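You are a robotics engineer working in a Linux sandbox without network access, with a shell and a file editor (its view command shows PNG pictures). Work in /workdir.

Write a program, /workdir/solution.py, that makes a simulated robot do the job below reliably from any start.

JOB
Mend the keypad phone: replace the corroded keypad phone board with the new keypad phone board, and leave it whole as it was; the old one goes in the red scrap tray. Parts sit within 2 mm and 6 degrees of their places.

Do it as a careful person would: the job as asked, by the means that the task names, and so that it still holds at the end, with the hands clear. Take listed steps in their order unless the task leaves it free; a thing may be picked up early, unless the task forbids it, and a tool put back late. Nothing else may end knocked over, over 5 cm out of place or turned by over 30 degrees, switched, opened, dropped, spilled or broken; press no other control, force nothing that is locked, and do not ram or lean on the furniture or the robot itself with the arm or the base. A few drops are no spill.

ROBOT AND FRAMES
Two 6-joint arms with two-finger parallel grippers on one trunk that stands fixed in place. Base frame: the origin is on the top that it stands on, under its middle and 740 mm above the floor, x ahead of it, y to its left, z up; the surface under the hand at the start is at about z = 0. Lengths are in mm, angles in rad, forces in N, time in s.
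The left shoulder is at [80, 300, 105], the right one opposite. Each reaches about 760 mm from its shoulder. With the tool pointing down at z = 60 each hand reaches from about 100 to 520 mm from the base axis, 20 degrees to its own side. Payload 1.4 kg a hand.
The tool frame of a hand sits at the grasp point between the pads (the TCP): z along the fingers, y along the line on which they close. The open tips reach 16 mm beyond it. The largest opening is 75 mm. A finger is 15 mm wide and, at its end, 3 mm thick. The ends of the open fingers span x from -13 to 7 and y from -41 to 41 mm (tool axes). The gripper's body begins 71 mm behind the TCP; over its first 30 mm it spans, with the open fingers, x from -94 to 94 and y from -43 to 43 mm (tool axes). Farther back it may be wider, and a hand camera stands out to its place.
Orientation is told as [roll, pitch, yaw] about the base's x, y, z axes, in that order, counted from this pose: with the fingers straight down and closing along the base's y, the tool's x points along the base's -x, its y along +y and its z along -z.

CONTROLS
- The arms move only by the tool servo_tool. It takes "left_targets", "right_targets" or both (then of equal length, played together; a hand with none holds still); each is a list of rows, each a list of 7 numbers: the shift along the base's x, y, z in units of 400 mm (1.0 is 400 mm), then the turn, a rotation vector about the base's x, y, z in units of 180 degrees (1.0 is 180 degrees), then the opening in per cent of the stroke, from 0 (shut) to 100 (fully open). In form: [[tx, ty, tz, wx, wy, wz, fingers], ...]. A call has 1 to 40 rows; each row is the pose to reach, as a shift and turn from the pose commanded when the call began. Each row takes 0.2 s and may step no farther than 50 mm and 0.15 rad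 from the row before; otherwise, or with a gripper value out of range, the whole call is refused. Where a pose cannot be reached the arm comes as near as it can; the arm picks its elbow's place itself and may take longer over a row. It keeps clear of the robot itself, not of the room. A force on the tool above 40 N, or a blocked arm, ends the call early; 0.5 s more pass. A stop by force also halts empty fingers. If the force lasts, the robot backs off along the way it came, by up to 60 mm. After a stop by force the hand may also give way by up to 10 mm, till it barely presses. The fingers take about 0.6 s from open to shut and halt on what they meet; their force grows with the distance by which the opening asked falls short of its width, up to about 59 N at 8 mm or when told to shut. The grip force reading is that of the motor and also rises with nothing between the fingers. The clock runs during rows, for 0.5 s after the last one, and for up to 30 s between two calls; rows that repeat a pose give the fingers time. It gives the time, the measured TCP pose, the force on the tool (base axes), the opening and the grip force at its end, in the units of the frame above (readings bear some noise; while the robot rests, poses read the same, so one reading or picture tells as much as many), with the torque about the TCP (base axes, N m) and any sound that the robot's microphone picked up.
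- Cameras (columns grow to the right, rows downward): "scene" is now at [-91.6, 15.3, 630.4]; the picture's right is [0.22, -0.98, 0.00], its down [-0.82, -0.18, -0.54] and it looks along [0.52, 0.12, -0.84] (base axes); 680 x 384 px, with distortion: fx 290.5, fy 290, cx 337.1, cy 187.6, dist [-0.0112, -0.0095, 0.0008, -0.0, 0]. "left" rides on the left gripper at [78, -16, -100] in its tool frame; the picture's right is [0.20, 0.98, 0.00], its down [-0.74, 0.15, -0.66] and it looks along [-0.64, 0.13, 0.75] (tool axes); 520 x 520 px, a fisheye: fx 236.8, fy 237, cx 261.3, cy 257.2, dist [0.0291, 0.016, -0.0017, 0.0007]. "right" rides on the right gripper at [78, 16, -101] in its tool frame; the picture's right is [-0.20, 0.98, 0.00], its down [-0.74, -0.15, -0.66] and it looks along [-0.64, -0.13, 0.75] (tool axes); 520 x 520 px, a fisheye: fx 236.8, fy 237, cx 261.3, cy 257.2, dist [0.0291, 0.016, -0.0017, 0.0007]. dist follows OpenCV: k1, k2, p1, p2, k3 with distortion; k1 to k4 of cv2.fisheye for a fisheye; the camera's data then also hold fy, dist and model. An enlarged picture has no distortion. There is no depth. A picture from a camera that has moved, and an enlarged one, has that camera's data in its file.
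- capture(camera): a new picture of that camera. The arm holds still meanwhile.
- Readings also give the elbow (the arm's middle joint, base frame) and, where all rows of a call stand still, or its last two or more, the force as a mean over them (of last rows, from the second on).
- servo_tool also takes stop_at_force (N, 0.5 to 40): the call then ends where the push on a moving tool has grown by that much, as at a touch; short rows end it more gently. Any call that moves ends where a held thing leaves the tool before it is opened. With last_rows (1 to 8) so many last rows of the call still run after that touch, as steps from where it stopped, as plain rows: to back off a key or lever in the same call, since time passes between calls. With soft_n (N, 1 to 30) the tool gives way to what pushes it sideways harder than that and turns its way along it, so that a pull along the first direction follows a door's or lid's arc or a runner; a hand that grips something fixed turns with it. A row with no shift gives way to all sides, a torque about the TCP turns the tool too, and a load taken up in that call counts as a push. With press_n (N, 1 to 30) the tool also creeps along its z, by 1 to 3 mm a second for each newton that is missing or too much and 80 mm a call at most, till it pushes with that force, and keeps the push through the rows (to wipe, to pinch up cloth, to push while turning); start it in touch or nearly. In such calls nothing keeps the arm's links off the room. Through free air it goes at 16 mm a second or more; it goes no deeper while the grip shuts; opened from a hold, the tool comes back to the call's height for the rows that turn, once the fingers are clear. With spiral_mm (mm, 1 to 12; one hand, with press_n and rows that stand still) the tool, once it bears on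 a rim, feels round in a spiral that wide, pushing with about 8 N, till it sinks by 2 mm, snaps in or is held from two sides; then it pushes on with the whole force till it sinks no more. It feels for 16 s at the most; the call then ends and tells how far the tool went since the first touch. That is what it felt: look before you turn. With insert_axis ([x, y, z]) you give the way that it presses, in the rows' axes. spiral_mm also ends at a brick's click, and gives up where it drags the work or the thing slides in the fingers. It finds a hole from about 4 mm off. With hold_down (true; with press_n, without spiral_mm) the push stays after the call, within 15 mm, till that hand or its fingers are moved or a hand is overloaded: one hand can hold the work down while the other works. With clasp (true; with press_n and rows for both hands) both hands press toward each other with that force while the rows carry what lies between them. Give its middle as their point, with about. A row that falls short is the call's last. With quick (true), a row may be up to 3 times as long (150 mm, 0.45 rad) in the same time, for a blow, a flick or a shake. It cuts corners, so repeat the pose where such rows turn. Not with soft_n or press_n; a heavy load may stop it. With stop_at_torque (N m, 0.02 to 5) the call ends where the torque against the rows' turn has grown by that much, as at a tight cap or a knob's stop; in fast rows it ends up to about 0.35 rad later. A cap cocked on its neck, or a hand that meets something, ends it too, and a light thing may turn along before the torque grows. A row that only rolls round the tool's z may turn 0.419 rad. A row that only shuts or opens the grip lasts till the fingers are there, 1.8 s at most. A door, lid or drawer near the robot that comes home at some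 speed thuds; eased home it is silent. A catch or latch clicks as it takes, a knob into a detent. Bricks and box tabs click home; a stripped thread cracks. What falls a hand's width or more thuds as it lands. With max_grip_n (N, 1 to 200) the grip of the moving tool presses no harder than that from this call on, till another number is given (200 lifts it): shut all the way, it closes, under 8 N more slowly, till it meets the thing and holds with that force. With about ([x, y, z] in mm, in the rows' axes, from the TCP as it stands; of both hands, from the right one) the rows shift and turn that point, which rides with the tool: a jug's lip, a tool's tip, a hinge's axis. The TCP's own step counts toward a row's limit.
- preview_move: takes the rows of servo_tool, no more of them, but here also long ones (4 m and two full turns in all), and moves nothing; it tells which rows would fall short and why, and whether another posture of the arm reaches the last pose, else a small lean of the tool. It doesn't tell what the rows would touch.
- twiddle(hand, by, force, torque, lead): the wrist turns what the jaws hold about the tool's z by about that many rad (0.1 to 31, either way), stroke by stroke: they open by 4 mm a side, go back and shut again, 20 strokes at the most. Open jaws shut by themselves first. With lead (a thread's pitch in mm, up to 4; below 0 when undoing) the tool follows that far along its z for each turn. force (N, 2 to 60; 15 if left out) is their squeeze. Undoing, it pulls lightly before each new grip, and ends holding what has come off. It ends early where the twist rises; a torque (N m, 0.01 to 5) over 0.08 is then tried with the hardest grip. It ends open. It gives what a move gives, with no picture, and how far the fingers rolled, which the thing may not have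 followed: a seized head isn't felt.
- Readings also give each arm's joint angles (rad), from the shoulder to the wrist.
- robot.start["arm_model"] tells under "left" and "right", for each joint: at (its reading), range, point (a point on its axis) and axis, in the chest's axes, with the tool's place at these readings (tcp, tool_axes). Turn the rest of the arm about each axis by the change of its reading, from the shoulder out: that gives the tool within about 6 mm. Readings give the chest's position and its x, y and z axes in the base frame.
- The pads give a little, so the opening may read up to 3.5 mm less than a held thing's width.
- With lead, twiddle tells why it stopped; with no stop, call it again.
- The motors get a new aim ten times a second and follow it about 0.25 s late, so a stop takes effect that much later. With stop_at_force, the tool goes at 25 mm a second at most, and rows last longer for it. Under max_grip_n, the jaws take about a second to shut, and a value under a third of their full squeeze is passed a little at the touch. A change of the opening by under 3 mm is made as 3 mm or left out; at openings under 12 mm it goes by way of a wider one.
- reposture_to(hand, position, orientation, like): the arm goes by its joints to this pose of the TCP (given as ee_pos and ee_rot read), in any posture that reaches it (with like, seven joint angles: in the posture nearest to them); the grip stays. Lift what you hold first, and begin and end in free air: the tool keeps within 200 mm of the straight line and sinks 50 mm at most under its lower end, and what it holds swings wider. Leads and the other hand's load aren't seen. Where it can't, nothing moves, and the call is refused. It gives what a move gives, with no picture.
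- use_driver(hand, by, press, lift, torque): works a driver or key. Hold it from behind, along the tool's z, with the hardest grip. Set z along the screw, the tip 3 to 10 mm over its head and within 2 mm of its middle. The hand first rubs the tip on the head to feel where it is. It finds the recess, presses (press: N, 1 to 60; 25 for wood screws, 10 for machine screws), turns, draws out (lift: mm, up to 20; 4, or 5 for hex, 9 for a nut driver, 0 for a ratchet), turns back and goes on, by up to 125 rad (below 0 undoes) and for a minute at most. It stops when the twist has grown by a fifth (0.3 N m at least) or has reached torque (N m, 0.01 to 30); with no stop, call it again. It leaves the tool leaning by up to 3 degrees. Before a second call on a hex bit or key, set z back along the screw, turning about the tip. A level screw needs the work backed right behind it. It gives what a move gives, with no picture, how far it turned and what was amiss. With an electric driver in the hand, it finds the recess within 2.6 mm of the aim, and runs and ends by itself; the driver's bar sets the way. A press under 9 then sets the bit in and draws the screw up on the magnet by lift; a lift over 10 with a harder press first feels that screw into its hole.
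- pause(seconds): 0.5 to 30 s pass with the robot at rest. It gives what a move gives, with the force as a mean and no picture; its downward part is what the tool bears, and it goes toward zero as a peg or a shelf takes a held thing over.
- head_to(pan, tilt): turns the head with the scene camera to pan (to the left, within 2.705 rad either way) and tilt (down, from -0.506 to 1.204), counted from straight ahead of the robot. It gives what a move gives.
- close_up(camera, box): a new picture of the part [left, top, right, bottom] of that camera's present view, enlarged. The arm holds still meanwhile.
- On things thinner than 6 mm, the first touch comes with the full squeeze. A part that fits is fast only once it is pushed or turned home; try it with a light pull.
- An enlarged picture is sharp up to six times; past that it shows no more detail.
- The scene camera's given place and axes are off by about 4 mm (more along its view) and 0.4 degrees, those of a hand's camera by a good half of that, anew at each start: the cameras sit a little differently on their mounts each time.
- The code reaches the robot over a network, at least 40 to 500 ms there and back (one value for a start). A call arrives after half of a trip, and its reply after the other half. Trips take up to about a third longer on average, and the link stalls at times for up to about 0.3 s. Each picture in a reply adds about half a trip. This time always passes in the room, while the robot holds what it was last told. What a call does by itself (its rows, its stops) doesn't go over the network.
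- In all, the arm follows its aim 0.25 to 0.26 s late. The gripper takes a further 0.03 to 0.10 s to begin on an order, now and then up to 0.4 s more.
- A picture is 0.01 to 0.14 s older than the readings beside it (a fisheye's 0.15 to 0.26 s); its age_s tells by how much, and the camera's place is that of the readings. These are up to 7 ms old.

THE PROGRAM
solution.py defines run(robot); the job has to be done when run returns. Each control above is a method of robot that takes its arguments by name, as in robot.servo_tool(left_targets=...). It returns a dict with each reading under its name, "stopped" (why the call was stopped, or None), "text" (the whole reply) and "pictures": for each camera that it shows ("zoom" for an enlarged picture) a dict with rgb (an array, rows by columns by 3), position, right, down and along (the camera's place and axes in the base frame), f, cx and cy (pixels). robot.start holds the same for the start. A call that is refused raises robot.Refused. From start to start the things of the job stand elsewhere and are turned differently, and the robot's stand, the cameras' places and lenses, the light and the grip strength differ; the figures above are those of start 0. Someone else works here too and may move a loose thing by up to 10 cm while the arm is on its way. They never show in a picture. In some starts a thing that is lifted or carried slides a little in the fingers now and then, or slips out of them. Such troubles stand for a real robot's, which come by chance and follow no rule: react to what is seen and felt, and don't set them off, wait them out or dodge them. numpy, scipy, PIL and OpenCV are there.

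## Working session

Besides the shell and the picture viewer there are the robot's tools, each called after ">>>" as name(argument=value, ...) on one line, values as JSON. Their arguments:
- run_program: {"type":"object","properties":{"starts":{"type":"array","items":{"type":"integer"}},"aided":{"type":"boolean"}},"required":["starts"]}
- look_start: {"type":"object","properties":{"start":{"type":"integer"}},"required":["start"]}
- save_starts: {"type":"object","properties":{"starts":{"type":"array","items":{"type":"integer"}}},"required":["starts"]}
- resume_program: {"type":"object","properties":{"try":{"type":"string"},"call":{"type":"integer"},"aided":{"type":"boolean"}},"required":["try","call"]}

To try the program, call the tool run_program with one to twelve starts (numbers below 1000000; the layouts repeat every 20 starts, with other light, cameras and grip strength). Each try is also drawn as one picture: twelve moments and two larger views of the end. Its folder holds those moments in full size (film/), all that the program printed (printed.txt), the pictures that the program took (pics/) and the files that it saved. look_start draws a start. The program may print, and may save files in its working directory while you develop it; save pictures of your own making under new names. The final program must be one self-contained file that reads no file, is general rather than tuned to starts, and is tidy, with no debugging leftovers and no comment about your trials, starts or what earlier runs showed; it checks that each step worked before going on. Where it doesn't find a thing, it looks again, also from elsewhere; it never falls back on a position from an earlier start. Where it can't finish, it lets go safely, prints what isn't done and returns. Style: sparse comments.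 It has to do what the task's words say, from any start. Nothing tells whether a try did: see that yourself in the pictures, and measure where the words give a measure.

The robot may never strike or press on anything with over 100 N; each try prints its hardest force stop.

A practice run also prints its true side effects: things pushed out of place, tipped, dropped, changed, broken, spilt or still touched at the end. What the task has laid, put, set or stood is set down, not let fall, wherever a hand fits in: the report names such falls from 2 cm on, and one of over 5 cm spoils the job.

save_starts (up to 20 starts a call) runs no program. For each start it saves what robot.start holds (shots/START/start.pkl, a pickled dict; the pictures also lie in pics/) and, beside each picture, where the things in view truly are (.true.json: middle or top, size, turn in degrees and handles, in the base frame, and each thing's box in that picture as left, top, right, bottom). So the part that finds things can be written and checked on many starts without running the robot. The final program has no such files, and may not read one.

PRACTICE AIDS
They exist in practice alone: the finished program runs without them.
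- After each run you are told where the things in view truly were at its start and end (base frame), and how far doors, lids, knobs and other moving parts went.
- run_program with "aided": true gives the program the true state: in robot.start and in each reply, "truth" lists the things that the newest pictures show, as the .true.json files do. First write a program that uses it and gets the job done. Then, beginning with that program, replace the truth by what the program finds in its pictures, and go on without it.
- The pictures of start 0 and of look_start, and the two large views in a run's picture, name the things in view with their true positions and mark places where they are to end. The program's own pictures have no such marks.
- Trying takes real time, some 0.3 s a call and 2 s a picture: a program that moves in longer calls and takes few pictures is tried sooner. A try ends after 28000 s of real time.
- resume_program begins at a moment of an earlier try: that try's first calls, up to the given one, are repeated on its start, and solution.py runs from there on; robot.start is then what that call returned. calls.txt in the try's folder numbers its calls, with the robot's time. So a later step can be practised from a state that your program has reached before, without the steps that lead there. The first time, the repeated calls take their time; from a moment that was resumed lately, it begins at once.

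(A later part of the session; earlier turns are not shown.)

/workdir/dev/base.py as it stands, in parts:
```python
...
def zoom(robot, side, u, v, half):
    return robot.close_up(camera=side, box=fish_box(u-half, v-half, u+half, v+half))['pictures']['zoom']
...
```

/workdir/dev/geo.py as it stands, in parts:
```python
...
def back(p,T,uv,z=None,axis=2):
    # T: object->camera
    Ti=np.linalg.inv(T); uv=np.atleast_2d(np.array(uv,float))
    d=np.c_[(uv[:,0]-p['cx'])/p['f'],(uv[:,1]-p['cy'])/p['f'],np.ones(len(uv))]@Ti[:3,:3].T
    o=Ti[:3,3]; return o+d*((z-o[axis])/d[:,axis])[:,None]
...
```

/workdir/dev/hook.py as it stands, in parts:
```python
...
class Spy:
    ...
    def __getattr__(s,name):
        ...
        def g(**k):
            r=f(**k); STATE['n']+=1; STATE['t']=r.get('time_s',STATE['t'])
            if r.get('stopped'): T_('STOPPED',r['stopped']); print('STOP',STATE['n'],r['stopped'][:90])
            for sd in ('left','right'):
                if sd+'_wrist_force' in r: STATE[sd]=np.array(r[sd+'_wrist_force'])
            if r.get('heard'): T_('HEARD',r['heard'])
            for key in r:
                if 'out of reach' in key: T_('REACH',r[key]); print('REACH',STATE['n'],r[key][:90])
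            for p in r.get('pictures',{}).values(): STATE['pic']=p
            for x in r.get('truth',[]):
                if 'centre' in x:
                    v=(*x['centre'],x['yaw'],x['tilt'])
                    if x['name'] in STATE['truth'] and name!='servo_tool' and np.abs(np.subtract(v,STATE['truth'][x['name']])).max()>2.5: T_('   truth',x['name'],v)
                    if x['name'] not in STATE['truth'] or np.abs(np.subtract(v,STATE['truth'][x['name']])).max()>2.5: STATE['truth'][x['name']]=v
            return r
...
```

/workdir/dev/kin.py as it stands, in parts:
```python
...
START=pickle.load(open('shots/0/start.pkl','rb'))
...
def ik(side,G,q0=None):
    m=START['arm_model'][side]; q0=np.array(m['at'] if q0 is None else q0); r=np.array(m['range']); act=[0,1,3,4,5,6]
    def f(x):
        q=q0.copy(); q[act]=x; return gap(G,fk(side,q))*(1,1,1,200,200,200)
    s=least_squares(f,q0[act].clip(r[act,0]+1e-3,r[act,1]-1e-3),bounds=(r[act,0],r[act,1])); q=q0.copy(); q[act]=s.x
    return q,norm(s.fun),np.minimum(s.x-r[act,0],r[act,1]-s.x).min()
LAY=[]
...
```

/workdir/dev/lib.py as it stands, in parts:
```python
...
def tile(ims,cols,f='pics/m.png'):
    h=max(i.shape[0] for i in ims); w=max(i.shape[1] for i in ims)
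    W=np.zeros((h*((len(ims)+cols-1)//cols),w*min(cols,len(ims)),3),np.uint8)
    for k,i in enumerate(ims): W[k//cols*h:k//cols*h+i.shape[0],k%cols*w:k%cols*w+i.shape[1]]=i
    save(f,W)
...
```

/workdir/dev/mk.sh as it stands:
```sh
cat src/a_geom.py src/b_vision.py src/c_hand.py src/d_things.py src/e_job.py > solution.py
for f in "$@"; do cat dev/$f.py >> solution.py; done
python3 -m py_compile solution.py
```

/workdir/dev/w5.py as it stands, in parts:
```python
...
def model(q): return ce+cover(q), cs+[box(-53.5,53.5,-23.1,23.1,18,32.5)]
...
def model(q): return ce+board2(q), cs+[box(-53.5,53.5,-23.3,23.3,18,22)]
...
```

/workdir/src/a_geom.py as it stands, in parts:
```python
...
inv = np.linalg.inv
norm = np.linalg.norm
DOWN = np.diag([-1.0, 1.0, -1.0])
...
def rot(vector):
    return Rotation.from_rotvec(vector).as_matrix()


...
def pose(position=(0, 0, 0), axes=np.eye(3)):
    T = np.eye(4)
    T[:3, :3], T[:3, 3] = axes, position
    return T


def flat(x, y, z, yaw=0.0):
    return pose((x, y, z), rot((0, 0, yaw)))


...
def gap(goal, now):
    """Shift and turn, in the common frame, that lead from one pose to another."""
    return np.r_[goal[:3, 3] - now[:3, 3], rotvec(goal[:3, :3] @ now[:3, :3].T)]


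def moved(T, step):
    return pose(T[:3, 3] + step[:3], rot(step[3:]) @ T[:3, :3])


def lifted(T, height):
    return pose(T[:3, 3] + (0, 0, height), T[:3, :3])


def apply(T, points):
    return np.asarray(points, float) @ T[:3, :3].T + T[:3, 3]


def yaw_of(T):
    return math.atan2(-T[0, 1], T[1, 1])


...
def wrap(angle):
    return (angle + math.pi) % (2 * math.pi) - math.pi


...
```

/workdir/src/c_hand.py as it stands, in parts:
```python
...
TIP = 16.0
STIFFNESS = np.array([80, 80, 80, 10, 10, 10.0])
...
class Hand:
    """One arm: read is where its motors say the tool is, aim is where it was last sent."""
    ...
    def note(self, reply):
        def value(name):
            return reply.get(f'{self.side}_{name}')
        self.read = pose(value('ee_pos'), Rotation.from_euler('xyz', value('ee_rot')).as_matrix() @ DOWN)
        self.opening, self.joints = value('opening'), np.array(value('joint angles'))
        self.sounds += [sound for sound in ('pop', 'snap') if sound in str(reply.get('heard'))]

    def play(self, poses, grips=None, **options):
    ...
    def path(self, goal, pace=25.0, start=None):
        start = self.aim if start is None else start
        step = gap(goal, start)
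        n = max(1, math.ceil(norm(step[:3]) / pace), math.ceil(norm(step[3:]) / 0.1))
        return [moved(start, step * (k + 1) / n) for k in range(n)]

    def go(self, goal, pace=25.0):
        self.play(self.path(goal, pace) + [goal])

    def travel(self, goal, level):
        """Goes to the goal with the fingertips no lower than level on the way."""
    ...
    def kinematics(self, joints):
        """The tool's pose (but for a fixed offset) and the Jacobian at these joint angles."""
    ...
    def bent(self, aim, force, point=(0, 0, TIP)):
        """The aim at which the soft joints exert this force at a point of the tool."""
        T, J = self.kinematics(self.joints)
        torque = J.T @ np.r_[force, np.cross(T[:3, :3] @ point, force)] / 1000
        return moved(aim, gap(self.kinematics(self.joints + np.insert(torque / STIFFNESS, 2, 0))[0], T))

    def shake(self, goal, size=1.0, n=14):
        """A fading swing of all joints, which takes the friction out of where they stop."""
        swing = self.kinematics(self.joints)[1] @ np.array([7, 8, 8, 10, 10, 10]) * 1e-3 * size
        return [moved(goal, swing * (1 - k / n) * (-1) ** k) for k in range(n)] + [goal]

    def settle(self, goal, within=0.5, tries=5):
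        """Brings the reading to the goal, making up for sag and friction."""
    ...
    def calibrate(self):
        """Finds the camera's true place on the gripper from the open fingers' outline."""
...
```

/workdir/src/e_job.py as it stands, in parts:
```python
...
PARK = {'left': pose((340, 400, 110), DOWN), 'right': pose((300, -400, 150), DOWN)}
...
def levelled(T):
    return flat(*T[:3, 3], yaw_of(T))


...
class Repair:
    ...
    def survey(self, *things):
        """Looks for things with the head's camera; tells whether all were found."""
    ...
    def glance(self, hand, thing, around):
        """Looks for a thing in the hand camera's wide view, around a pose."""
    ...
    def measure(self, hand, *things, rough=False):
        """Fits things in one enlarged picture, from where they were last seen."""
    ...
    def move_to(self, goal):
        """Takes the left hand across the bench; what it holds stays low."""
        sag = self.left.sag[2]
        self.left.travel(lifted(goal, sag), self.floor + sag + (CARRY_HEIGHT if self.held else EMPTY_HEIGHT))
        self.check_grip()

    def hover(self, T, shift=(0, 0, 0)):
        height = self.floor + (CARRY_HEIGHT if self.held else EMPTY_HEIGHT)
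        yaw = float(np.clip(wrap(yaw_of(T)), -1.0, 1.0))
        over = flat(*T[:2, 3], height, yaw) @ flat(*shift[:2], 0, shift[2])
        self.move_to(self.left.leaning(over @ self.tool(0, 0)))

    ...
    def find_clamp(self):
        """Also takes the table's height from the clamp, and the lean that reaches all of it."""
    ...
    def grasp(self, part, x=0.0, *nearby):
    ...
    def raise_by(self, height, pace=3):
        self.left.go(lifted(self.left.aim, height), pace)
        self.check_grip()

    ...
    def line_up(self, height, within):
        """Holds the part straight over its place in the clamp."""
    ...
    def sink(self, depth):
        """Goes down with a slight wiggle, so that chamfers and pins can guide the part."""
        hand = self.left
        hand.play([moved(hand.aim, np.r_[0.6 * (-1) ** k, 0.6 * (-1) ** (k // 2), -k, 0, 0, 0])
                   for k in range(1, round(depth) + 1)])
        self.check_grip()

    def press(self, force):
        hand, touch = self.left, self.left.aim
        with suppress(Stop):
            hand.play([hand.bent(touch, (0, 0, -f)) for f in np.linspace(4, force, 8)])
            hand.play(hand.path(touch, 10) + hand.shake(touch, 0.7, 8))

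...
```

```bash
cd /workdir && tail -25 runs/017_start1/solution.py; cat runs/017_start1/printed.txt | cut -c1-400; tail -22 runs/018_start1/solution.py; tail -12 runs/016_start1/solution.py; ls runs/012_start0/pics | wc -l
```

```text
        L=s.L; ex=[box(-54,54,-24,24,5,22)]
        L.settle(s.seen@lifted(rel,17),within=1.5); s.look('re',True,ex); L.settle(s.seen@lifted(rel,15),within=.8); s.look('re',True,ex)
        L.settle(s.seen@lifted(rel,14),within=.6); a=lifted(L.aim,-14)
        L.play([moved(lifted(a,14-k),np.r_[.6*(-1)**k,.6*(-1)**(k//2),0,0,0,0]) for k in range(18)]); x=s.snd()
        L.play([L.bent(a,(0,0,-f)) for f in np.linspace(5,press,8)]); f=L.force[2]; x+=s.snd(); L.play(L.path(a,10)+L.shake(a,.7,8))
        return x, s.what()
    def pull(s,a,step,torque=(0,0,0),upto=60):
        L=s.L; z=L.read[2,3]; last=0
        T,J=L.kinematics(L.joints); tq=s.seen[:3,:3]@np.array(torque,float)
        b=moved(a,gap(L.kinematics(L.joints+np.insert(J[3:].T@tq/STIFFNESS,2,0))[0],T))
        L.go(b,pace=5); h=0
        while h<upto:
            h+=step if h>=12 else 6
            L.go(lifted(b,h),pace=50,rest=1)
            if L.read[2,3]-z>7: break
            last=L.force[2]
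        return h,round(float(last),1),L.moment.round(2).tolist(),s.what()
def run(robot):
    E=Exp(robot); L=E.L
    E.hold(11)
    L.go(E.seen@E.G(70)); E.look('first',True)
    E.grasp(24,0,54,55); rel=inv(E.seen)@L.read; o=[]
    for pace in (45,45,45,15,15,15):
        L.go(lifted(L.aim,8)); L.go(lifted(L.aim,45),pace=pace+.01); x=E.snd(); w=E.what(); r=E.reseat(rel); o.append((pace,'F' if 'fro22' in w else 'S',r[1][-11:]))
    print(o,x,r)
hold [ 0.2 -0.1 11.8] [-22. -27. -49. -10.   6.  -2.] 
[(45, 'S', ' mi26 bat31'), (45, 'F', ' mi26 bat31'), (45, 'S', ' mi26 bat31'), (15, 'S', ' mi26 bat31'), (15, 'S', ' mi26 bat31'), (15, 'F', ' mi26 bat31')] [('heard', 'pop')] ([('heard', 'snap')], ' cl17 fro22  mi26 bat31')
        R=s.R=Hand(s.robot,'right'); f=R.calibrate(); s.C=tpose(s.robot.start,'phone clamp')
        def P(y,z):
            C=s.C; p=apply(C,(X,y,z)); az=math.atan2(p[1]+300,p[0]-60)-math.pi/2
            A=C[:3,:3]@rot((0,0,mix*wrap(az-yaw_of(C))))@rot((math.radians(tilt),0,0))@DOWN
            return pose(p-A[:,2]*16,A)
        R.go(lifted(R.aim,20)); R.go(P(-50,90)); s.rlook(True)
        R.settle(P(-42,45),within=2); s.rlook(); R.grip=0
        R.settle(P(-35,26),within=1); s.rlook()
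        R.settle(P(-32,21),within=1); p0=s.rlook(); s.Ra=R.aim.copy()
        a=moved(R.aim,gap(P(-26,19),R.read)); ey=s.C[:3,1]; ez=s.C[:3,2]
        b=R.bent(R.aim,-2*ez); c=R.bent(a,H*ey-2*ez); d=R.bent(a,H*ey-press*ez)
        R.go(b,pace=4); p1=s.rlook(); R.go(c,pace=4); p2=s.rlook(); R.go(d,pace=8,rest=0); p3=s.rlook()
        print('wedge',p0,p1,p2,p3,s.C[:3,:3].T@R.force,(R.stopped or '')[:20])
        R.shoot(apply(R.in_camera(s.C),box(-15,15,-35,-15,18,33))); s.log.append(dict(tag='Rd',pic=R.picture,T=R.in_camera(s.C)))
def run(robot):
    E=Exp(robot); L=E.L
    E.wedge()
    L.go(E.seen@E.G(70)); E.look('first',True)
    E.grasp(24,18,53,55); rel=inv(E.seen)@L.read; o=[]
    for k in range(4):
        p=E.pull(L.aim.copy(),3); r=E.reseat(rel); o.append((p[1],'F' if 'fro22' in p[3] else 'S',r[1][-11:]))
    print(o,E.rlook())
        return h,round(float(last),1),L.moment.round(2).tolist(),s.what()
def run(robot):
    E=Exp(robot); L=E.L
    E.hold(11)
    L.go(E.seen@E.G(70)); E.look('first',True)
    E.grasp(24,0,54,55); a=L.aim.copy()
    print('slow',E.pull(a,.5),E.reseat(a))
    print('again',E.pull(a,3),E.reseat(a))
    print('roll',E.pull(a,2,(-.6,0,0)),E.reseat(a))
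    print('pitch',E.pull(a,2,(0,.4,0)),E.reseat(a))
    print('yaw',E.pull(a,2,(0,0,.5)),E.reseat(a))
    L.go(lifted(a,10)); L.play([lifted(a,60)],quick=True); print('fast',E.what(),E.reseat(a))
20
```

```bash
cd /workdir && for r in runs/016*; do head -3 $r/printed.txt | cut -c1-200; done; python3 - <<'E'
exec(open('dev/lib.py').read())
fs=sorted(glob.glob('runs/012_start0/pics/*zoom.png'))
print(fs)
ims=[cv2.cvtColor(cv2.imread(f),cv2.COLOR_BGR2RGB) for f in fs[-2:]]
fs2=sorted(glob.glob('runs/014_start0/pics/*zoom.png')); print(len(fs2))
ims+=[cv2.cvtColor(cv2.imread(f),cv2.COLOR_BGR2RGB) for f in fs2[-6:-2]]
tile([cv2.resize(i,(400,int(400*i.shape[0]/i.shape[1]))) for i in ims],3)
E
```

```text
hold [-1.4 -1.1 12.4] [-22. -27. -49. -10.   6.  -2.] 
slow (29.5, -13.5, [-0.03, -0.06, 0.02], ' cl17 fro39  mi43 bat49') (25.2, ' cl17 fro22  mi26 bat31')
again (30, -13.5, [0.04, -0.03, 0.03], ' cl17 fro22  mi51 bat56') (24.7, ' cl17 fro22  mi26 bat31')
hold [ 0.4  0.9 10.5] [-12. -26. -56. -10.   3.  -2.] 
slow (31.5, -12.4, [0.01, -0.03, 0.03], ' cl17 fro40  mi45 bat50') (27.5, ' cl17 fro22  mi26 bat31')
again (30, -14.9, [0.02, -0.05, 0.01], ' cl17 fro22  mi52 bat57') (26.0, ' cl17 fro22  mi26 bat31')
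hold [-0.6 -0.1 11.4] [-16. -29. -55. -11.   4.  -2.] 
slow (25.5, -12.8, [-0.01, -0.03, 0.07], ' cl17 fro38  mi42 bat48') (24.8, ' cl17 fro22  mi26 bat31')
again (24, -13.8, [-0.01, -0.04, 0.04], ' cl17 fro22  mi39 bat45') (26.3, ' cl17 fro22  mi26 bat31')
hold [-1.  -1.  12.7] [-33. -42. -65. -14.   9.  -1.] 
slow (22.5, -11.3, [-0.06, -0.08, 0.07], ' cl17 fro22  mi37 bat43') (27.4, ' cl17 fro22  mi26 bat31')
again (27, -14.1, [-0.03, -0.04, -0.01], ' cl17 fro39  mi43 bat49') (27.7, ' cl17 fro22  mi26 bat31')
['runs/012_start0/pics/001_zoom.png', 'runs/012_start0/pics/003_zoom.png', 'runs/012_start0/pics/007_zoom.png', 'runs/012_start0/pics/016_zoom.png', 'runs/012_start0/pics/024_zoom.png', 'runs/012_start0/pics/027_zoom.png', 'runs/012_start0/pics/039_zoom.png']
13
```

View /workdir/pics/m.png

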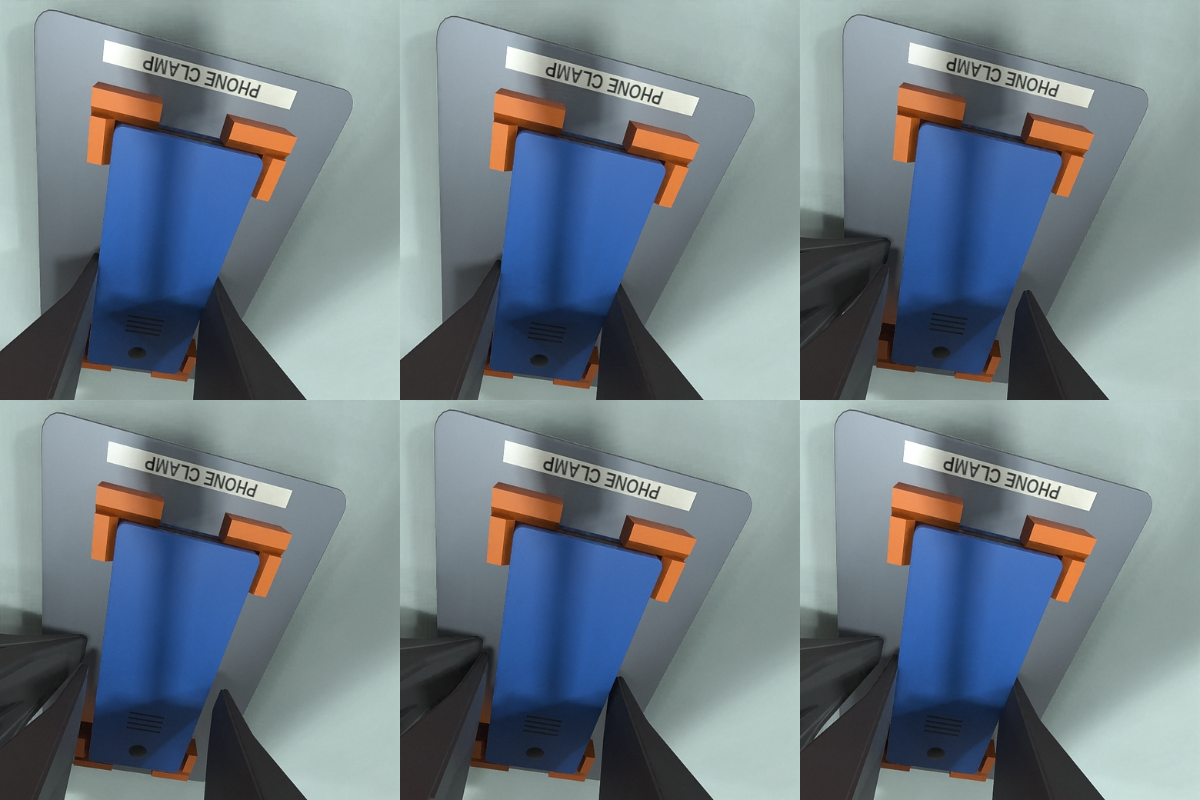

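```bash
cd /workdir && for r in 001 002 003 004 009 010 011; do ls -d runs/${r}*; ls runs/${r}*/pics/*zoom.png 2>/dev/null | wc -l; done; ls pics | head -50; python3 - <<'E'
exec(open('dev/lib.py').read())
fs=sorted(glob.glob('runs/010_start0/pics/*zoom.png'))
ims=[cv2.cvtColor(cv2.imread(f),cv2.COLOR_BGR2RGB) for f in fs]
ims=[cv2.resize(i,(150,150)) for i in ims]
for i,f in zip(ims,fs): cv2.putText(i,f[-12:-9],(2,12),0,.4,(255,255,0),1)
tile(ims,10)
E
```

```text
0
runs/002_start3
8
runs/003_start0
3
runs/004_start0
28
runs/009_start0
26
runs/010_start0
53
runs/011_start0
runs/011_start3
24
all_a.png
all_b.png
m.png
m2.png
z.pngls: cannot access 'runs/001*': No such file or directory
```

View /workdir/pics/m.png

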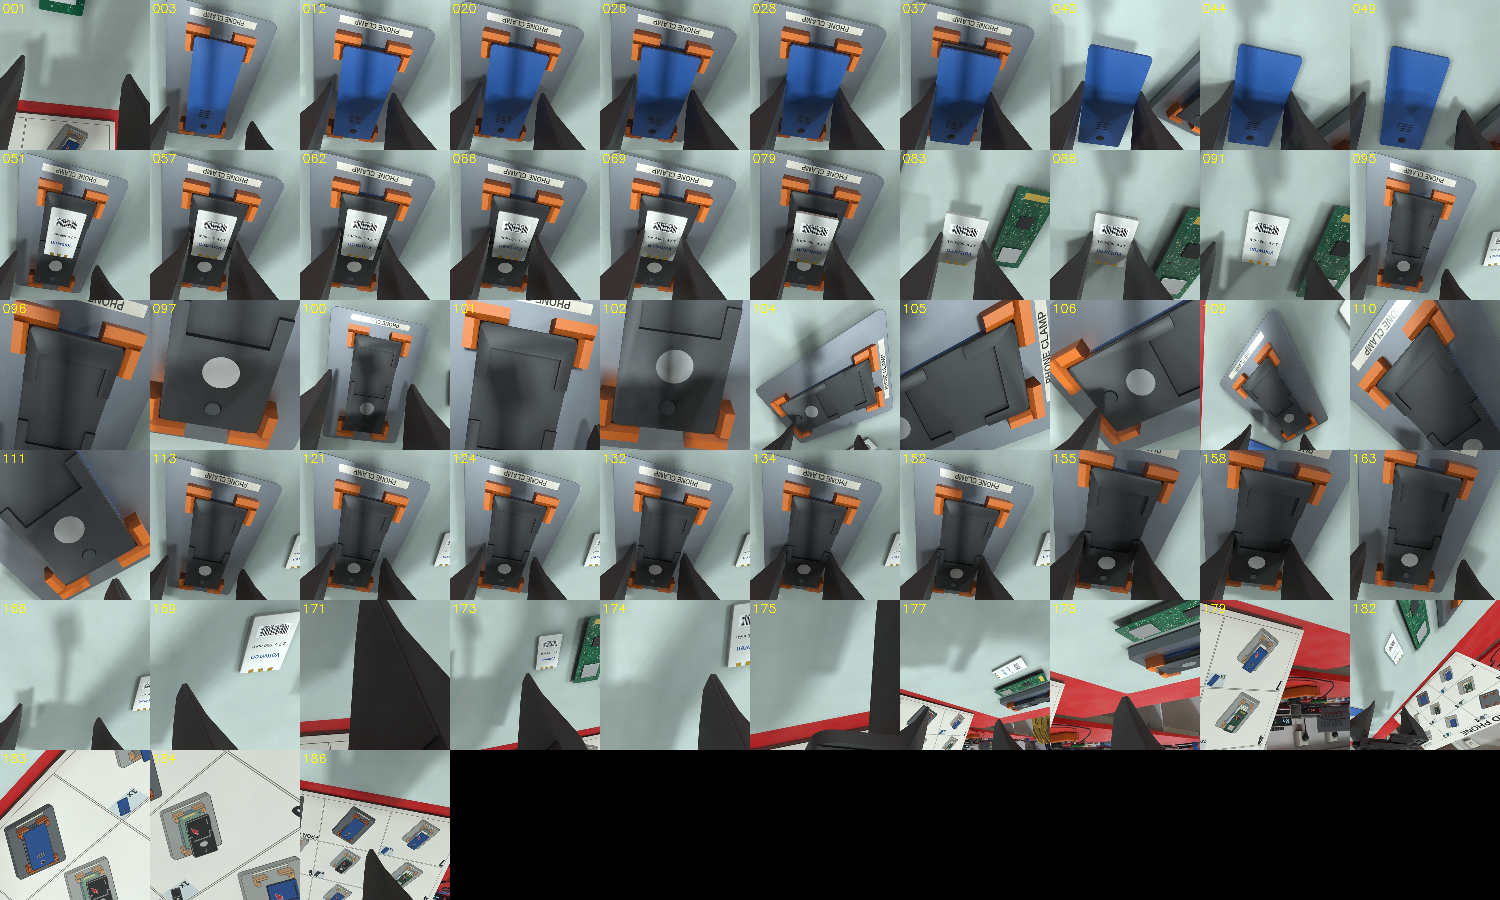

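```bash
cd /workdir && cat > dev/x2.py <<'E'

class X(Repair):
    XR,TILT,XL=-25,42,14
    def brace_pose(self, y, z, x=None):
        clamp = self.right.seen[self.clamp]
        tips = apply(clamp, (self.XR if x is None else x, y, z))
        away = tips - self.right.model['point'][0]
        askew = wrap(math.atan2(away[1], away[0]) - math.pi / 2 - yaw_of(clamp))
        swivel = min(-0.26, 0.3 * askew, askew + 1.0)
        axes = clamp[:3, :3] @ rot((0, 0, swivel)) @ rot((math.radians(self.TILT), 0, 0)) @ DOWN
        return pose(tips, axes) @ pose((0, 0, -TIP))
    def near(self,H,D):
        hand=self.right
        for y, z, within in ((-36, 25, 1.0), (-31, 21, 0.8)):
            hand.settle(self.brace_pose(y, z), within,3); self.measure(hand, self.clamp)
        touch = moved(hand.aim, gap(self.brace_pose(-26, 19), hand.read))
        axes = hand.seen[self.clamp][:3, :3]
        a=hand.bent(touch,axes@(0,4,-2)); b=hand.bent(touch,axes@(0,H,-D))
        hand.play(hand.path(touch, 2) + hand.path(a,3,touch)+ hand.shake(a, 0.7, 6)+hand.path(b,3,a)+hand.shake(b,0.7,8))
        f=axes.T@STATE['right']; self.measure(hand,self.clamp)
        return apply(inv(hand.seen[self.clamp])@hand.read,(0,0,16)).round(1).tolist(), f.round().tolist()
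    def what(s):
        r=s.robot.close_up(camera='left',box=[150,60,370,280]); t={x['name'][:8]:x for x in r['truth'] if 'centre' in x}
        return {k[-3:]:(t[k]['centre'][2],t[k]['tilt']) for k in ('blue fro','black mi') if k in t}
    def run(self):
        L,R=self.left,self.right
        L.calibrate(); R.calibrate(); self.survey(self.clamp); self.find_clamp(); L.seen[self.back]=L.seen[self.clamp]
        self.move_to(PARK['left'])
        R.seen[self.clamp] = levelled(L.seen[self.clamp]); R.seen[self.clamp][2, 3] = 0
        R.travel(self.brace_pose(-40, 90, -30), 90); self.glance(R, self.clamp, R.seen[self.clamp]); self.measure(R, self.clamp, rough=True)
        R.grip=0; R.settle(self.brace_pose(-42,45),2); self.measure(R,self.clamp)
        for k in range(5):
            b=self.near(8,12)
            if k==0:
                self.hover(L.seen[self.clamp]); self.measure(L,self.clamp,self.back); self.grasp(self.back,self.XL,self.clamp)
            start,level=L.aim,L.read[2,3]; self.sounds.clear(); o=[]
            for h in range(9,58,12):
                n=len(self.sounds); L.play(L.path(lifted(start,h),4)); o.append(f"{-STATE['left'][2]:.0f}"+''.join(x[0] for x in self.sounds[n:]))
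                if L.read[2,3]>level+8: break
            w=self.what(); print(*b,' '.join(o),w,end=' ')
            R.go(self.brace_pose(-42,32),pace=4)
            self.stack=self.old.top; self.measure(L,self.clamp,self.back)
            self.line_up(19,1.5); self.line_up(12.5,0.8); self.sounds.clear(); self.sink(14); self.press(28); self.stack=self.back.top
            self.measure(L,self.clamp,self.back); print(self.sounds)
def _run(robot): X(robot).run()
E
sh dev/mk.sh hook x2
```

```text
(no output)
```

>>> run_program(starts=[15,1,4,7], aided=true)

```text
start 15: the program ran to its end; ended at 378 s after 147 calls; force stops 0; side effects: keypad frame is still touched; keypad back is still touched; picture: runs/025_start15/film.png
truly, at the start (base frame, mm): phone clamp middle [363.0, 74.0, 18.0], turned -37.0 degrees; new keypad phone board middle [334.0, 214.0, 15.0], turned -91.0 degrees; blue front shell middle [363.0, 74.0, 22.0], turned -37.0 degrees; black middle frame middle [363.0, 74.0, 26.0], turned -37.0 degrees; blue battery cover middle [363.0, 74.0, 31.0], turned -37.0 degrees; red scrap tray inside top [326.0, -226.0, 8.0], turned -91.0 degrees; red scrap tray middle [326.0, -226.0, 14.0], turned -91.0 degrees; water damage lesson board middle [351.0, 44.0, 7.0], turned -91.0 degrees; leaflet middle [635.0, 50.0, 133.0], turned -90.0 degrees
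truly, at the end (base frame, mm): phone clamp middle [362.0, 75.0, 18.0], turned -38.0 degrees; new keypad phone board middle [334.0, 215.0, 15.0], turned -91.0 degrees; blue front shell middle [362.0, 75.0, 22.0], turned -38.0 degrees; black middle frame middle [362.0, 75.0, 26.0], turned -38.0 degrees; blue battery cover middle [363.0, 75.0, 32.0], turned -38.0 degrees; red scrap tray inside top [326.0, -225.0, 8.0], turned -91.0 degrees; water damage lesson board middle [351.0, 45.0, 7.0], turned -91.0 degrees; leaflet middle [635.0, 50.0, 133.0], turned -90.0 degrees; red scrap tray middle [326.0, -225.0, 14.0], turned -91.0 degrees
[-26.2, -27.1, 19.0] [-0.0, -7.0, 12.0] 5 3p {'fro': (31.0, 2), ' mi': (35.0, 2)} ['snap']
[-25.8, -27.1, 19.0] [0.0, -7.0, 10.0] 6 1p {'fro': (22.0, 0), ' mi': (44.0, 0)} ['snap']
[-26.3, -26.8, 19.0] [1.0, -6.0, 11.0] 8 5p 1 {'fro': (49.0, 2), ' mi': (53.0, 2)} ['snap']
[-25.8, -27.1, 19.0] [-0.0, -8.0, 10.0] 7 2p {'fro': (22.0, 0), ' mi': (43.0, 0)} ['snap']
[-25.9, -26.8, 19.1] [4.0, -7.0, 10.0] 8 3p {'fro': (34.0, 2), ' mi': (38.0, 2)} ['snap']

start 1: the program ran to its end; ended at 86 s after 37 calls; force stops 0; side effects: keypad frame is still touched; keypad back is still touched; picture: runs/025_start1/film.png
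truly, at the start (base frame, mm): phone clamp middle [315.0, 36.0, 18.0], turned -67.0 degrees; new keypad phone board middle [345.0, 270.0, 15.0], turned -90.0 degrees; blue front shell middle [315.0, 36.0, 22.0], turned -67.0 degrees; black middle frame middle [315.0, 36.0, 26.0], turned -67.0 degrees; blue battery cover middle [315.0, 36.0, 31.0], turned -67.0 degrees; red scrap tray inside top [345.0, -170.0, 8.0], turned -90.0 degrees; red scrap tray middle [345.0, -170.0, 14.0], turned -90.0 degrees; water damage lesson board middle [365.0, 100.0, 7.0], turned -90.0 degrees; leaflet middle [636.0, 91.0, 133.0], turned -90.0 degrees
truly, at the end (base frame, mm): phone clamp middle [315.0, 37.0, 18.0], turned -68.0 degrees; new keypad phone board middle [345.0, 271.0, 15.0], turned -90.0 degrees; blue front shell middle [315.0, 37.0, 32.0], turned -68.0 degrees; black middle frame middle [315.0, 37.0, 36.0], turned -68.0 degrees; blue battery cover middle [315.0, 37.0, 41.0], turned -68.0 degrees; red scrap tray inside top [345.0, -169.0, 8.0], turned -90.0 degrees; water damage lesson board middle [365.0, 101.0, 7.0], turned -90.0 degrees; red scrap tray middle [345.0, -169.0, 14.0], turned -90.0 degrees; leaflet middle [636.0, 91.0, 133.0], turned -90.0 degrees
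[-26.2, -26.1, 19.4] [-2.0, -7.0, 11.0] 7 3p {'fro': (31.0, 2), ' mi': (35.0, 2)} CRASH on.py", line 1136, in run
    self.stack=self.old.top; self.measure(L,self.clamp,self.back)
                             ~~~~~~~~~~~~^^^^^^^^^^^^^^^^^^^^^^^^
  File "solution.py", line 1052, in g
    try: r=f(s,*a,**k)
           ~^^^^^^^^^^
  File "solution.py", line 660, in measure
    raise Setback(f'the {thing.name} is not where it was')
<run_path>.Setback: the phone clamp is not where it was

start 4: the program ran to its end; ended at 352 s after 151 calls; force stops 0; side effects: keypad frame is still touched; keypad back is still touched; picture: runs/025_start4/film.png
truly, at the start (base frame, mm): phone clamp middle [331.0, 88.0, 18.0], turned -55.0 degrees; new keypad phone board middle [340.0, 300.0, 15.0], turned -90.0 degrees; blue front shell middle [331.0, 88.0, 22.0], turned -55.0 degrees; black middle frame middle [331.0, 88.0, 26.0], turned -55.0 degrees; blue battery cover middle [331.0, 88.0, 31.0], turned -55.0 degrees; red scrap tray inside top [343.0, -140.0, 8.0], turned -90.0 degrees; water damage lesson board middle [361.0, 130.0, 7.0], turned -90.0 degrees; red scrap tray middle [343.0, -140.0, 14.0], turned -90.0 degrees; leaflet middle [642.0, 174.0, 133.0], turned -90.0 degrees
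truly, at the end (base frame, mm): phone clamp middle [330.0, 89.0, 18.0], turned -55.0 degrees; new keypad phone board middle [340.0, 301.0, 15.0], turned -90.0 degrees; blue front shell middle [330.0, 89.0, 22.0], turned -55.0 degrees; black middle frame middle [330.0, 89.0, 28.0], turned -55.0 degrees; blue battery cover middle [331.0, 89.0, 33.0], turned -55.0 degrees; red scrap tray inside top [343.0, -139.0, 8.0], turned -90.0 degrees; water damage lesson board middle [361.0, 131.0, 7.0], turned -90.0 degrees; red scrap tray middle [343.0, -139.0, 14.0], turned -90.0 degrees; leaflet middle [642.0, 174.0, 133.0], turned -90.0 degrees
[-25.2, -26.1, 19.2] [-1.0, -6.0, 12.0] 8 2p {'fro': (35.0, 3), ' mi': (39.0, 3)} []
[-24.9, -25.9, 19.3] [0.0, -6.0, 12.0] 5 1 {'fro': (38.0, 0), ' mi': (42.0, 0)} ['snap']
[-25.7, -26.2, 19.3] [0.0, -8.0, 11.0] 5 2p {'fro': (22.0, 0), ' mi': (44.0, 0)} ['snap']
[-25.7, -26.1, 19.3] [-2.0, -8.0, 11.0] 7 8p 2 {'fro': (49.0, 3), ' mi': (53.0, 3)} ['snap']
[-25.4, -26.3, 19.2] [-2.0, -7.0, 10.0] 6 0p {'fro': (22.0, 0), ' mi': (43.0, 0)} []

start 7: the program ran to its end; ended at 172 s after 69 calls; force stops 1, the hardest at 40 N; side effects: keypad frame is still touched; keypad back is still touched; picture: runs/025_start7/film.png
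truly, at the start (base frame, mm): phone clamp middle [367.0, 154.0, 18.0], turned -132.0 degrees; new keypad phone board middle [329.0, 299.0, 15.0], turned -89.0 degrees; blue front shell middle [367.0, 154.0, 22.0], turned -132.0 degrees; black middle frame middle [367.0, 154.0, 26.0], turned -132.0 degrees; blue battery cover middle [367.0, 154.0, 31.0], turned -132.0 degrees; red scrap tray inside top [337.0, -141.0, 8.0], turned -89.0 degrees; red scrap tray middle [337.0, -141.0, 14.0], turned -89.0 degrees; water damage lesson board middle [352.0, 130.0, 7.0], turned -89.0 degrees; leaflet middle [635.0, 150.0, 133.0], turned -90.0 degrees
truly, at the end (base frame, mm): phone clamp middle [371.0, 154.0, 18.0], turned -133.0 degrees; new keypad phone board middle [329.0, 299.0, 15.0], turned -89.0 degrees; blue front shell middle [370.0, 155.0, 30.0], turned -133.0 degrees; black middle frame middle [370.0, 155.0, 34.0], turned -133.0 degrees; blue battery cover middle [371.0, 154.0, 40.0], turned -133.0 degrees; red scrap tray inside top [338.0, -141.0, 8.0], turned -89.0 degrees; water damage lesson board middle [353.0, 130.0, 7.0], turned -89.0 degrees; leaflet middle [635.0, 150.0, 133.0], turned -90.0 degrees; red scrap tray middle [338.0, -141.0, 14.0], turned -89.0 degrees
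[-25.4, -25.5, 19.0] [-0.0, -6.0, 12.0] 7 12 1p {'fro': (50.0, 1), ' mi': (54.0, 1)} ['snap']
STOP 69 stopped in row 3 (right hand): the force on the tool passed its limit at 40 N (the reading
CRASH ~~~~~~~^^
  File "solution.py", line 1132, in run
    n=len(self.sounds); L.play(L.path(lifted(start,h),4)); o.append(f"{-STATE['left'][2]:.0f}"+''.join(x[0] for x in self.sounds[n:]))
                        ~~~~~~^^^^^^^^^^^^^^^^^^^^^^^^^^^
  File "solution.py", line 373, in play
    raise Stop(f'a move of the {self.side} arm was cut short')
<run_path>.Stop: a move of the left arm was cut short
```

```bash
cd /workdir && ls -d runs/019* runs/020*; tail -24 runs/019_start15/solution.py | cut -c1-260; cat runs/019*/printed.txt | cut -c1-300; cat dev/e9.py
```

```text
runs/019_start15
runs/020_start0
runs/020_start15
        print('wedge',p0,p1,p2,p3,s.C[:3,:3].T@R.force,(R.stopped or '')[:20])
        R.shoot(apply(R.in_camera(s.C),box(-15,15,-35,-15,18,33))); s.log.append(dict(tag='Rd',pic=R.picture,T=R.in_camera(s.C)))
def run(robot):
    E=Exp(robot); L=E.L
    for k in range(4):
        E.wedge(H=6)
        if k==0:
            L.go(E.seen@E.G(70)); E.look('first',True)
            E.grasp(24,18,53,55); rel=inv(E.seen)@L.read
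        p=E.pull(L.aim.copy(),3); print(p)
        R=E.R; R.go(moved(E.Ra,np.r_[E.C[:3,:3]@(0,-12,8),0,0,0]),pace=6); R.go(lifted(R.aim,60)); R.go(pose((300,-400,150),DOWN)); R.jaws(75)
        if 'fro22' in p[3]: break
        print(E.reseat(rel))
    nb=truth(robot.start,'new keypad phone board')['centre']
    err=E.seen@inv(tpose(robot.start,'phone clamp'))
    L.go(E.seen@lifted(rel,35)); E.top=25; E.look('up',True,[box(-72,36,-24,24,14,26)])
    L.shoot(apply(inv(L.mount),box(-45,80,-30,30,5,16))); E.keep('unit_held')
    A=err@flat(310,nb[1]+110,0,0)
    L.go(A@E.G(55,18)); L.go(A@E.G(20,18)); L.go(A@E.G(0,18),pace=3,rest=3); print('set',apply(inv(A)@L.read,(0,0,16)),L.force,L.stopped)
    L.shoot(apply(inv(L.mount),box(-45,80,-30,30,5,16))); E.keep('unit_set')
    L.jaws(58); L.go(lifted(L.aim,30),pace=8); L.jaws(75)
    L.shoot(apply(L.in_camera(A),box(-60,60,-30,30,4,16))); E.keep('unit_lying',L.in_camera(A))
    L.go(E.seen@E.G(70)); E.first=True; E.look('open')
    E.views('old')
wedge [ -4.32 -32.42  21.83] [ -4.5  -34.07  19.27] [ -6.87 -25.59  19.27] [ -6.88 -25.66  19.3 ] [ 2.32 -7.07  9.43] 
(18, -0.7, [0.0, 0.02, 0.02], ' cl17 fro22  mi39 bat44')
set [20.18  0.76 10.1 ] [1.3  0.23 8.42] None
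open 0.96 tip [ 1.34  1.77 72.58] ang [-0.08  0.05  0.09] f [-0.9  0.4  0.5] aim-read [ 0.79 -0.46 -1.72] op 74.5 0.0 
def run(robot):
    out=[]
    for side,sg in (('left',1),('right',-1)):
        H=Hand(robot,side); H.grip=0
        for R,p in ((DOWN,(300,sg*400,0)),(rot((0,0,.5*sg))@rot((-sg*.5,-.3,0))@DOWN,(400,sg*330,0))):
            if side=='right': p=(p[0],p[1]+70,0)
            else: p=(p[0],p[1]+20,0)
            G=pose(p,R); H.go(lifted(G,70)); H.go(lifted(G,10),pace=3,stop_at_force=4); a=H.aim.copy()
            for d in ((0,0,-8),(0,0,-16),(0,0,-24),(0,0,-32),(6,0,-32),(-6,0,-32),(0,6,-32),(0,-6,-32),(0,0,-32),(0,0,-24),(0,0,-16),(0,0,-8)):
                H.go(moved(a,np.r_[d,0,0,0]),pace=4,rest=3); out.append((side,H.aim,H.read,H.jacobian(),H.force,H.moment,H.joints))
            H.go(lifted(G,70))
    pickle.dump(out,open('log.pkl','wb'))
```

```bash
cd /workdir && cat > dev/t20.py <<'E'
exec(open('dev/kin.py').read())
class Rb: start=START
H=Hand(Rb,'right',[])
def bp(C,X,y,z,sw,tilt=45):
    tips=apply(C,(X,y,z))
    return pose(tips,C[:3,:3]@rot((0,0,sw))@rot((math.radians(tilt),0,0))@DOWN)@pose((0,0,-TIP))
for s in (0,1,3,7,12,15,16,18):
    t=LAY[s]
    c=t['phone clamp']; C=flat(*c['centre'][:2],0,math.radians(c['yaw']+90))
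    d=wrap(math.atan2(C[1,3]+300,C[0,3]-60)-math.pi/2-yaw_of(C))
    o=[]
    for sw in (0,-10,-20,-35):
        q,e,m=ik('right',bp(C,-2,-24,19,math.radians(sw))); J=H.kinematics(q)[1].copy(); J[:3]/=1000
        Ji=inv(J.T); Cc=J@np.diag(1/STIFFNESS)@J.T; ey=C[:3,1]
        o.append(f'{sw}: q4 {q[3]:.2f} q5 {q[4]:.2f} q6 {q[5]:.2f} q7 {q[6]:.2f} cond {norm(Ji[:3],2):.0f} cy {1000*ey@Cc[:3,:3]@ey:.1f} cz {1000*Cc[2,2]:.1f}')
    print(s,round(math.degrees(d)),*o,sep='\n   ')
E
python3 dev/t20.py 2>&1 | tail -48; grep -n "STOP" -B6 runs/025_start7/trace.txt | cut -c1-220 | tail -12
```

```text
0
   -13
   0: q4 2.25 q5 -0.08 q6 1.26 q7 1.24 cond 6 cy 3.8 cz 5.8
   -10: q4 2.32 q5 -0.15 q6 1.42 q7 1.42 cond 6 cy 4.0 cz 6.3
   -20: q4 2.37 q5 -0.17 q6 1.59 q7 1.59 cond 6 cy 4.2 cz 6.8
   -35: q4 2.37 q5 -0.12 q6 1.85 q7 1.87 cond 6 cy 4.6 cz 6.9
1
   -60
   0: q4 1.61 q5 0.78 q6 0.79 q7 0.19 cond 8 cy 3.0 cz 3.8
   -10: q4 1.81 q5 0.55 q6 0.83 q7 0.42 cond 7 cy 2.9 cz 3.9
   -20: q4 1.98 q5 0.33 q6 0.90 q7 0.64 cond 7 cy 2.9 cz 4.1
   -35: q4 2.20 q5 0.07 q6 1.04 q7 0.95 cond 6 cy 3.1 cz 4.6
3
   -65
   0: q4 0.99 q5 1.07 q6 0.79 q7 0.17 cond 13 cy 3.9 cz 4.8
   -10: q4 1.30 q5 0.77 q6 0.83 q7 0.40 cond 10 cy 3.8 cz 4.8
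   -20: q4 1.53 q5 0.51 q6 0.89 q7 0.62 cond 8 cy 3.7 cz 5.0
   -35: q4 1.80 q5 0.21 q6 1.03 q7 0.93 cond 7 cy 3.9 cz 5.5
7
   8
   0: q4 1.98 q5 -0.06 q6 1.63 q7 1.63 cond 6 cy 4.5 cz 8.0
   -10: q4 1.99 q5 -0.03 q6 1.80 q7 1.80 cond 6 cy 4.4 cz 8.1
   -20: q4 1.95 q5 0.04 q6 1.95 q7 1.98 cond 6 cy 4.3 cz 7.9
   -35: q4 1.93 q5 0.07 q6 2.09 q7 2.06 cond 6 cy 4.1 cz 7.8
12
   -5
   0: q4 2.13 q5 -0.10 q6 1.40 q7 1.40 cond 6 cy 4.2 cz 6.8
   -10: q4 2.18 q5 -0.13 q6 1.57 q7 1.57 cond 6 cy 4.3 cz 7.2
   -20: q4 2.20 q5 -0.12 q6 1.74 q7 1.74 cond 6 cy 4.4 cz 7.5
   -35: q4 2.16 q5 -0.01 q6 1.98 q7 2.02 cond 6 cy 4.6 cz 7.2
15
   -92
   0: q4 0.50 q5 1.54 q6 0.82 q7 -0.31 cond 36 cy 4.7 cz 4.4
   -10: q4 0.45 q5 1.54 q6 0.79 q7 -0.18 cond 46 cy 4.6 cz 4.6
   -20: q4 0.71 q5 1.33 q6 0.79 q7 -0.01 cond 21 cy 4.6 cz 4.7
   -35: q4 1.26 q5 0.83 q6 0.81 q7 0.33 cond 10 cy 4.7 cz 4.7
16
   2
   0: q4 2.46 q5 -0.18 q6 1.50 q7 1.50 cond 6 cy 4.5 cz 6.3
   -10: q4 2.49 q5 -0.18 q6 1.68 q7 1.68 cond 6 cy 4.5 cz 6.6
   -20: q4 2.48 q5 -0.13 q6 1.86 q7 1.87 cond 6 cy 4.5 cz 6.6
   -35: q4 2.44 q5 -0.05 q6 2.04 q7 2.06 cond 7 cy 4.5 cz 6.3
18
   5
   0: q4 2.31 q5 -0.16 q6 1.56 q7 1.56 cond 6 cy 4.5 cz 6.8
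   -10: q4 2.33 q5 -0.15 q6 1.74 q7 1.74 cond 6 cy 4.5 cz 7.1
   -20: q4 2.31 q5 -0.09 q6 1.91 q7 1.93 cond 6 cy 4.5 cz 7.0
   -35: q4 2.28 q5 -0.03 q6 2.06 q7 2.06 cond 6 cy 4.4 cz 6.8
35-[58 145s] pressed ['snap'] [-1.9  0.9 -0.5]
36-[59 145s]   m l ['phone', 'back '] 1.00/160 0.96/489 tip [13.78 -0.06 24.22] [ 0.6  1.4 -0.1]  rel [-0.14 -0.02  0.34  0.09 -0.07  0.04]  inhand [-13.87   0.01  -0.21  -0.56  -1.45   0.1 ] f [-1.9  0.9 -0.5] op 46.4
37-[61 149s]   m r ['phone'] 0.93/494 tip [-24.43 -37.15  22.4 ] [ 41.5  -5.5 -14.1]   f [ 0.  -0.4 -0.1] op 0.0
38-[63 154s]   m r ['phone'] 0.94/486 tip [-25.22 -31.51  20.53] [ 41.5  -5.5 -14.1]   f [-0.8 -0.4  0.2] op 0.0
39-[66 166s]   m r ['phone'] 0.93/473 tip [-25.86 -25.56  19.05] [ 42.   -5.1 -14.1]   f [-4.3 -4.   9.3] op 0.0
40-[68 170s] HEARD pop
41:[69 172s] STOPPED stopped in row 3 (right hand): the force on the tool passed its limit at 40 N (the readings are from after the stop); the commanded pose is now the measured one
```

```bash
cd /workdir && cat > dev/x2.py <<'E'

class X(Repair):
    XR,TILT,XL=-2,45,21
    def brace_pose(self, y, z, x=None):
        clamp = self.right.seen[self.clamp]
        tips = apply(clamp, (self.XR if x is None else x, y, z))
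        away = tips - self.right.model['point'][0]
        askew = wrap(math.atan2(away[1], away[0]) - math.pi / 2 - yaw_of(clamp))
        swivel = np.clip(min(-0.3,0.3*askew), askew - 0.26, askew + 1.0)
        axes = clamp[:3, :3] @ rot((0, 0, swivel)) @ rot((math.radians(self.TILT), 0, 0)) @ DOWN
        return pose(tips, axes) @ pose((0, 0, -TIP))
    def near(self,H,D):
        hand=self.right
        for y, z, within in ((-36, 25, 1.0), (-31, 21, 0.8)):
            hand.settle(self.brace_pose(y, z), within,3); self.measure(hand, self.clamp)
        touch = moved(hand.aim, gap(self.brace_pose(-25, 19), hand.read))
        axes = hand.seen[self.clamp][:3, :3]
        a=hand.bent(touch,axes@(0,4,-2)); b=hand.bent(touch,axes@(0,H,-D))
        hand.play(hand.path(touch, 2) + hand.path(a,3,touch)+ hand.shake(a, 0.7, 6)+hand.path(b,4,a)+hand.shake(b,0.7,8))
        f=axes.T@STATE['right']; self.measure(hand,self.clamp)
        return apply(inv(hand.seen[self.clamp])@hand.read,(0,0,16)).round(1).tolist(), f.round().astype(int).tolist()
    def what(s):
        r=s.robot.close_up(camera='left',box=[150,60,370,280]); t={x['name'][:8]:x for x in r['truth'] if 'centre' in x}
        return ' '.join(f"{k[-3:]}{t[k]['centre'][2]:.0f}/{t[k]['tilt']}" for k in ('blue fro','black mi','blue bat') if k in t)
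    def run(self):
        L,R=self.left,self.right
        L.calibrate(); R.calibrate(); self.survey(self.clamp); self.find_clamp(); L.seen[self.back]=L.seen[self.clamp]
        self.move_to(PARK['left'])
        R.seen[self.clamp] = levelled(L.seen[self.clamp]); R.seen[self.clamp][2, 3] = 0
        R.travel(self.brace_pose(-40, 90, -30), 90); self.glance(R, self.clamp, R.seen[self.clamp]); self.measure(R, self.clamp, rough=True)
        R.grip=0; R.settle(self.brace_pose(-50,35),2); self.measure(R,self.clamp)
        self.hover(L.seen[self.clamp]); self.measure(L,self.clamp,self.back); self.grasp(self.back,self.XL,self.clamp)
        for k in range(5):
          try:
            b=self.near(8,11)
            start,level=L.aim,L.read[2,3]; self.sounds.clear(); o=[]
            for h in range(9,58,3):
                n=len(self.sounds); f=-STATE['left'][2]; z=L.read[2,3]-level; L.go(lifted(start,h))
                if self.sounds[n:]: o.append(f"h{h}f{f:.0f}z{z:.0f}"+''.join(x[0] for x in self.sounds[n:]))
                if L.read[2,3]>level+12: break
            w=self.what(); print(*b,' '.join(o),'|',w,end=' ')
            R.go(self.brace_pose(-50,35),pace=4); print('|',self.what()[:9],end=' ')
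          except Stop:
            R.note(STATE['last']); R.aim=R.read.copy(); L.note(STATE['last']); L.aim=L.read.copy()
            R.go(self.brace_pose(-50,35),pace=4)
          self.stack=self.old.top
          for j in range(2):
            with suppress(Setback): self.measure(L,self.clamp,self.back); break
            self.raise_by(10)
          self.line_up(19,1.5); self.line_up(12.5,0.8); self.sounds.clear(); self.sink(14); self.press(28); self.stack=self.back.top
          self.measure(L,self.clamp,self.back); print(self.sounds,self.what())
def _run(robot): X(robot).run()
E
sed -i "s/            for sd in ('left','right'):/            if 'left_ee_pos' in r: STATE['last']=r\n            for sd in ('left','right'):/" dev/hook.py
sh dev/mk.sh hook x2
```

```text
(no output)
```

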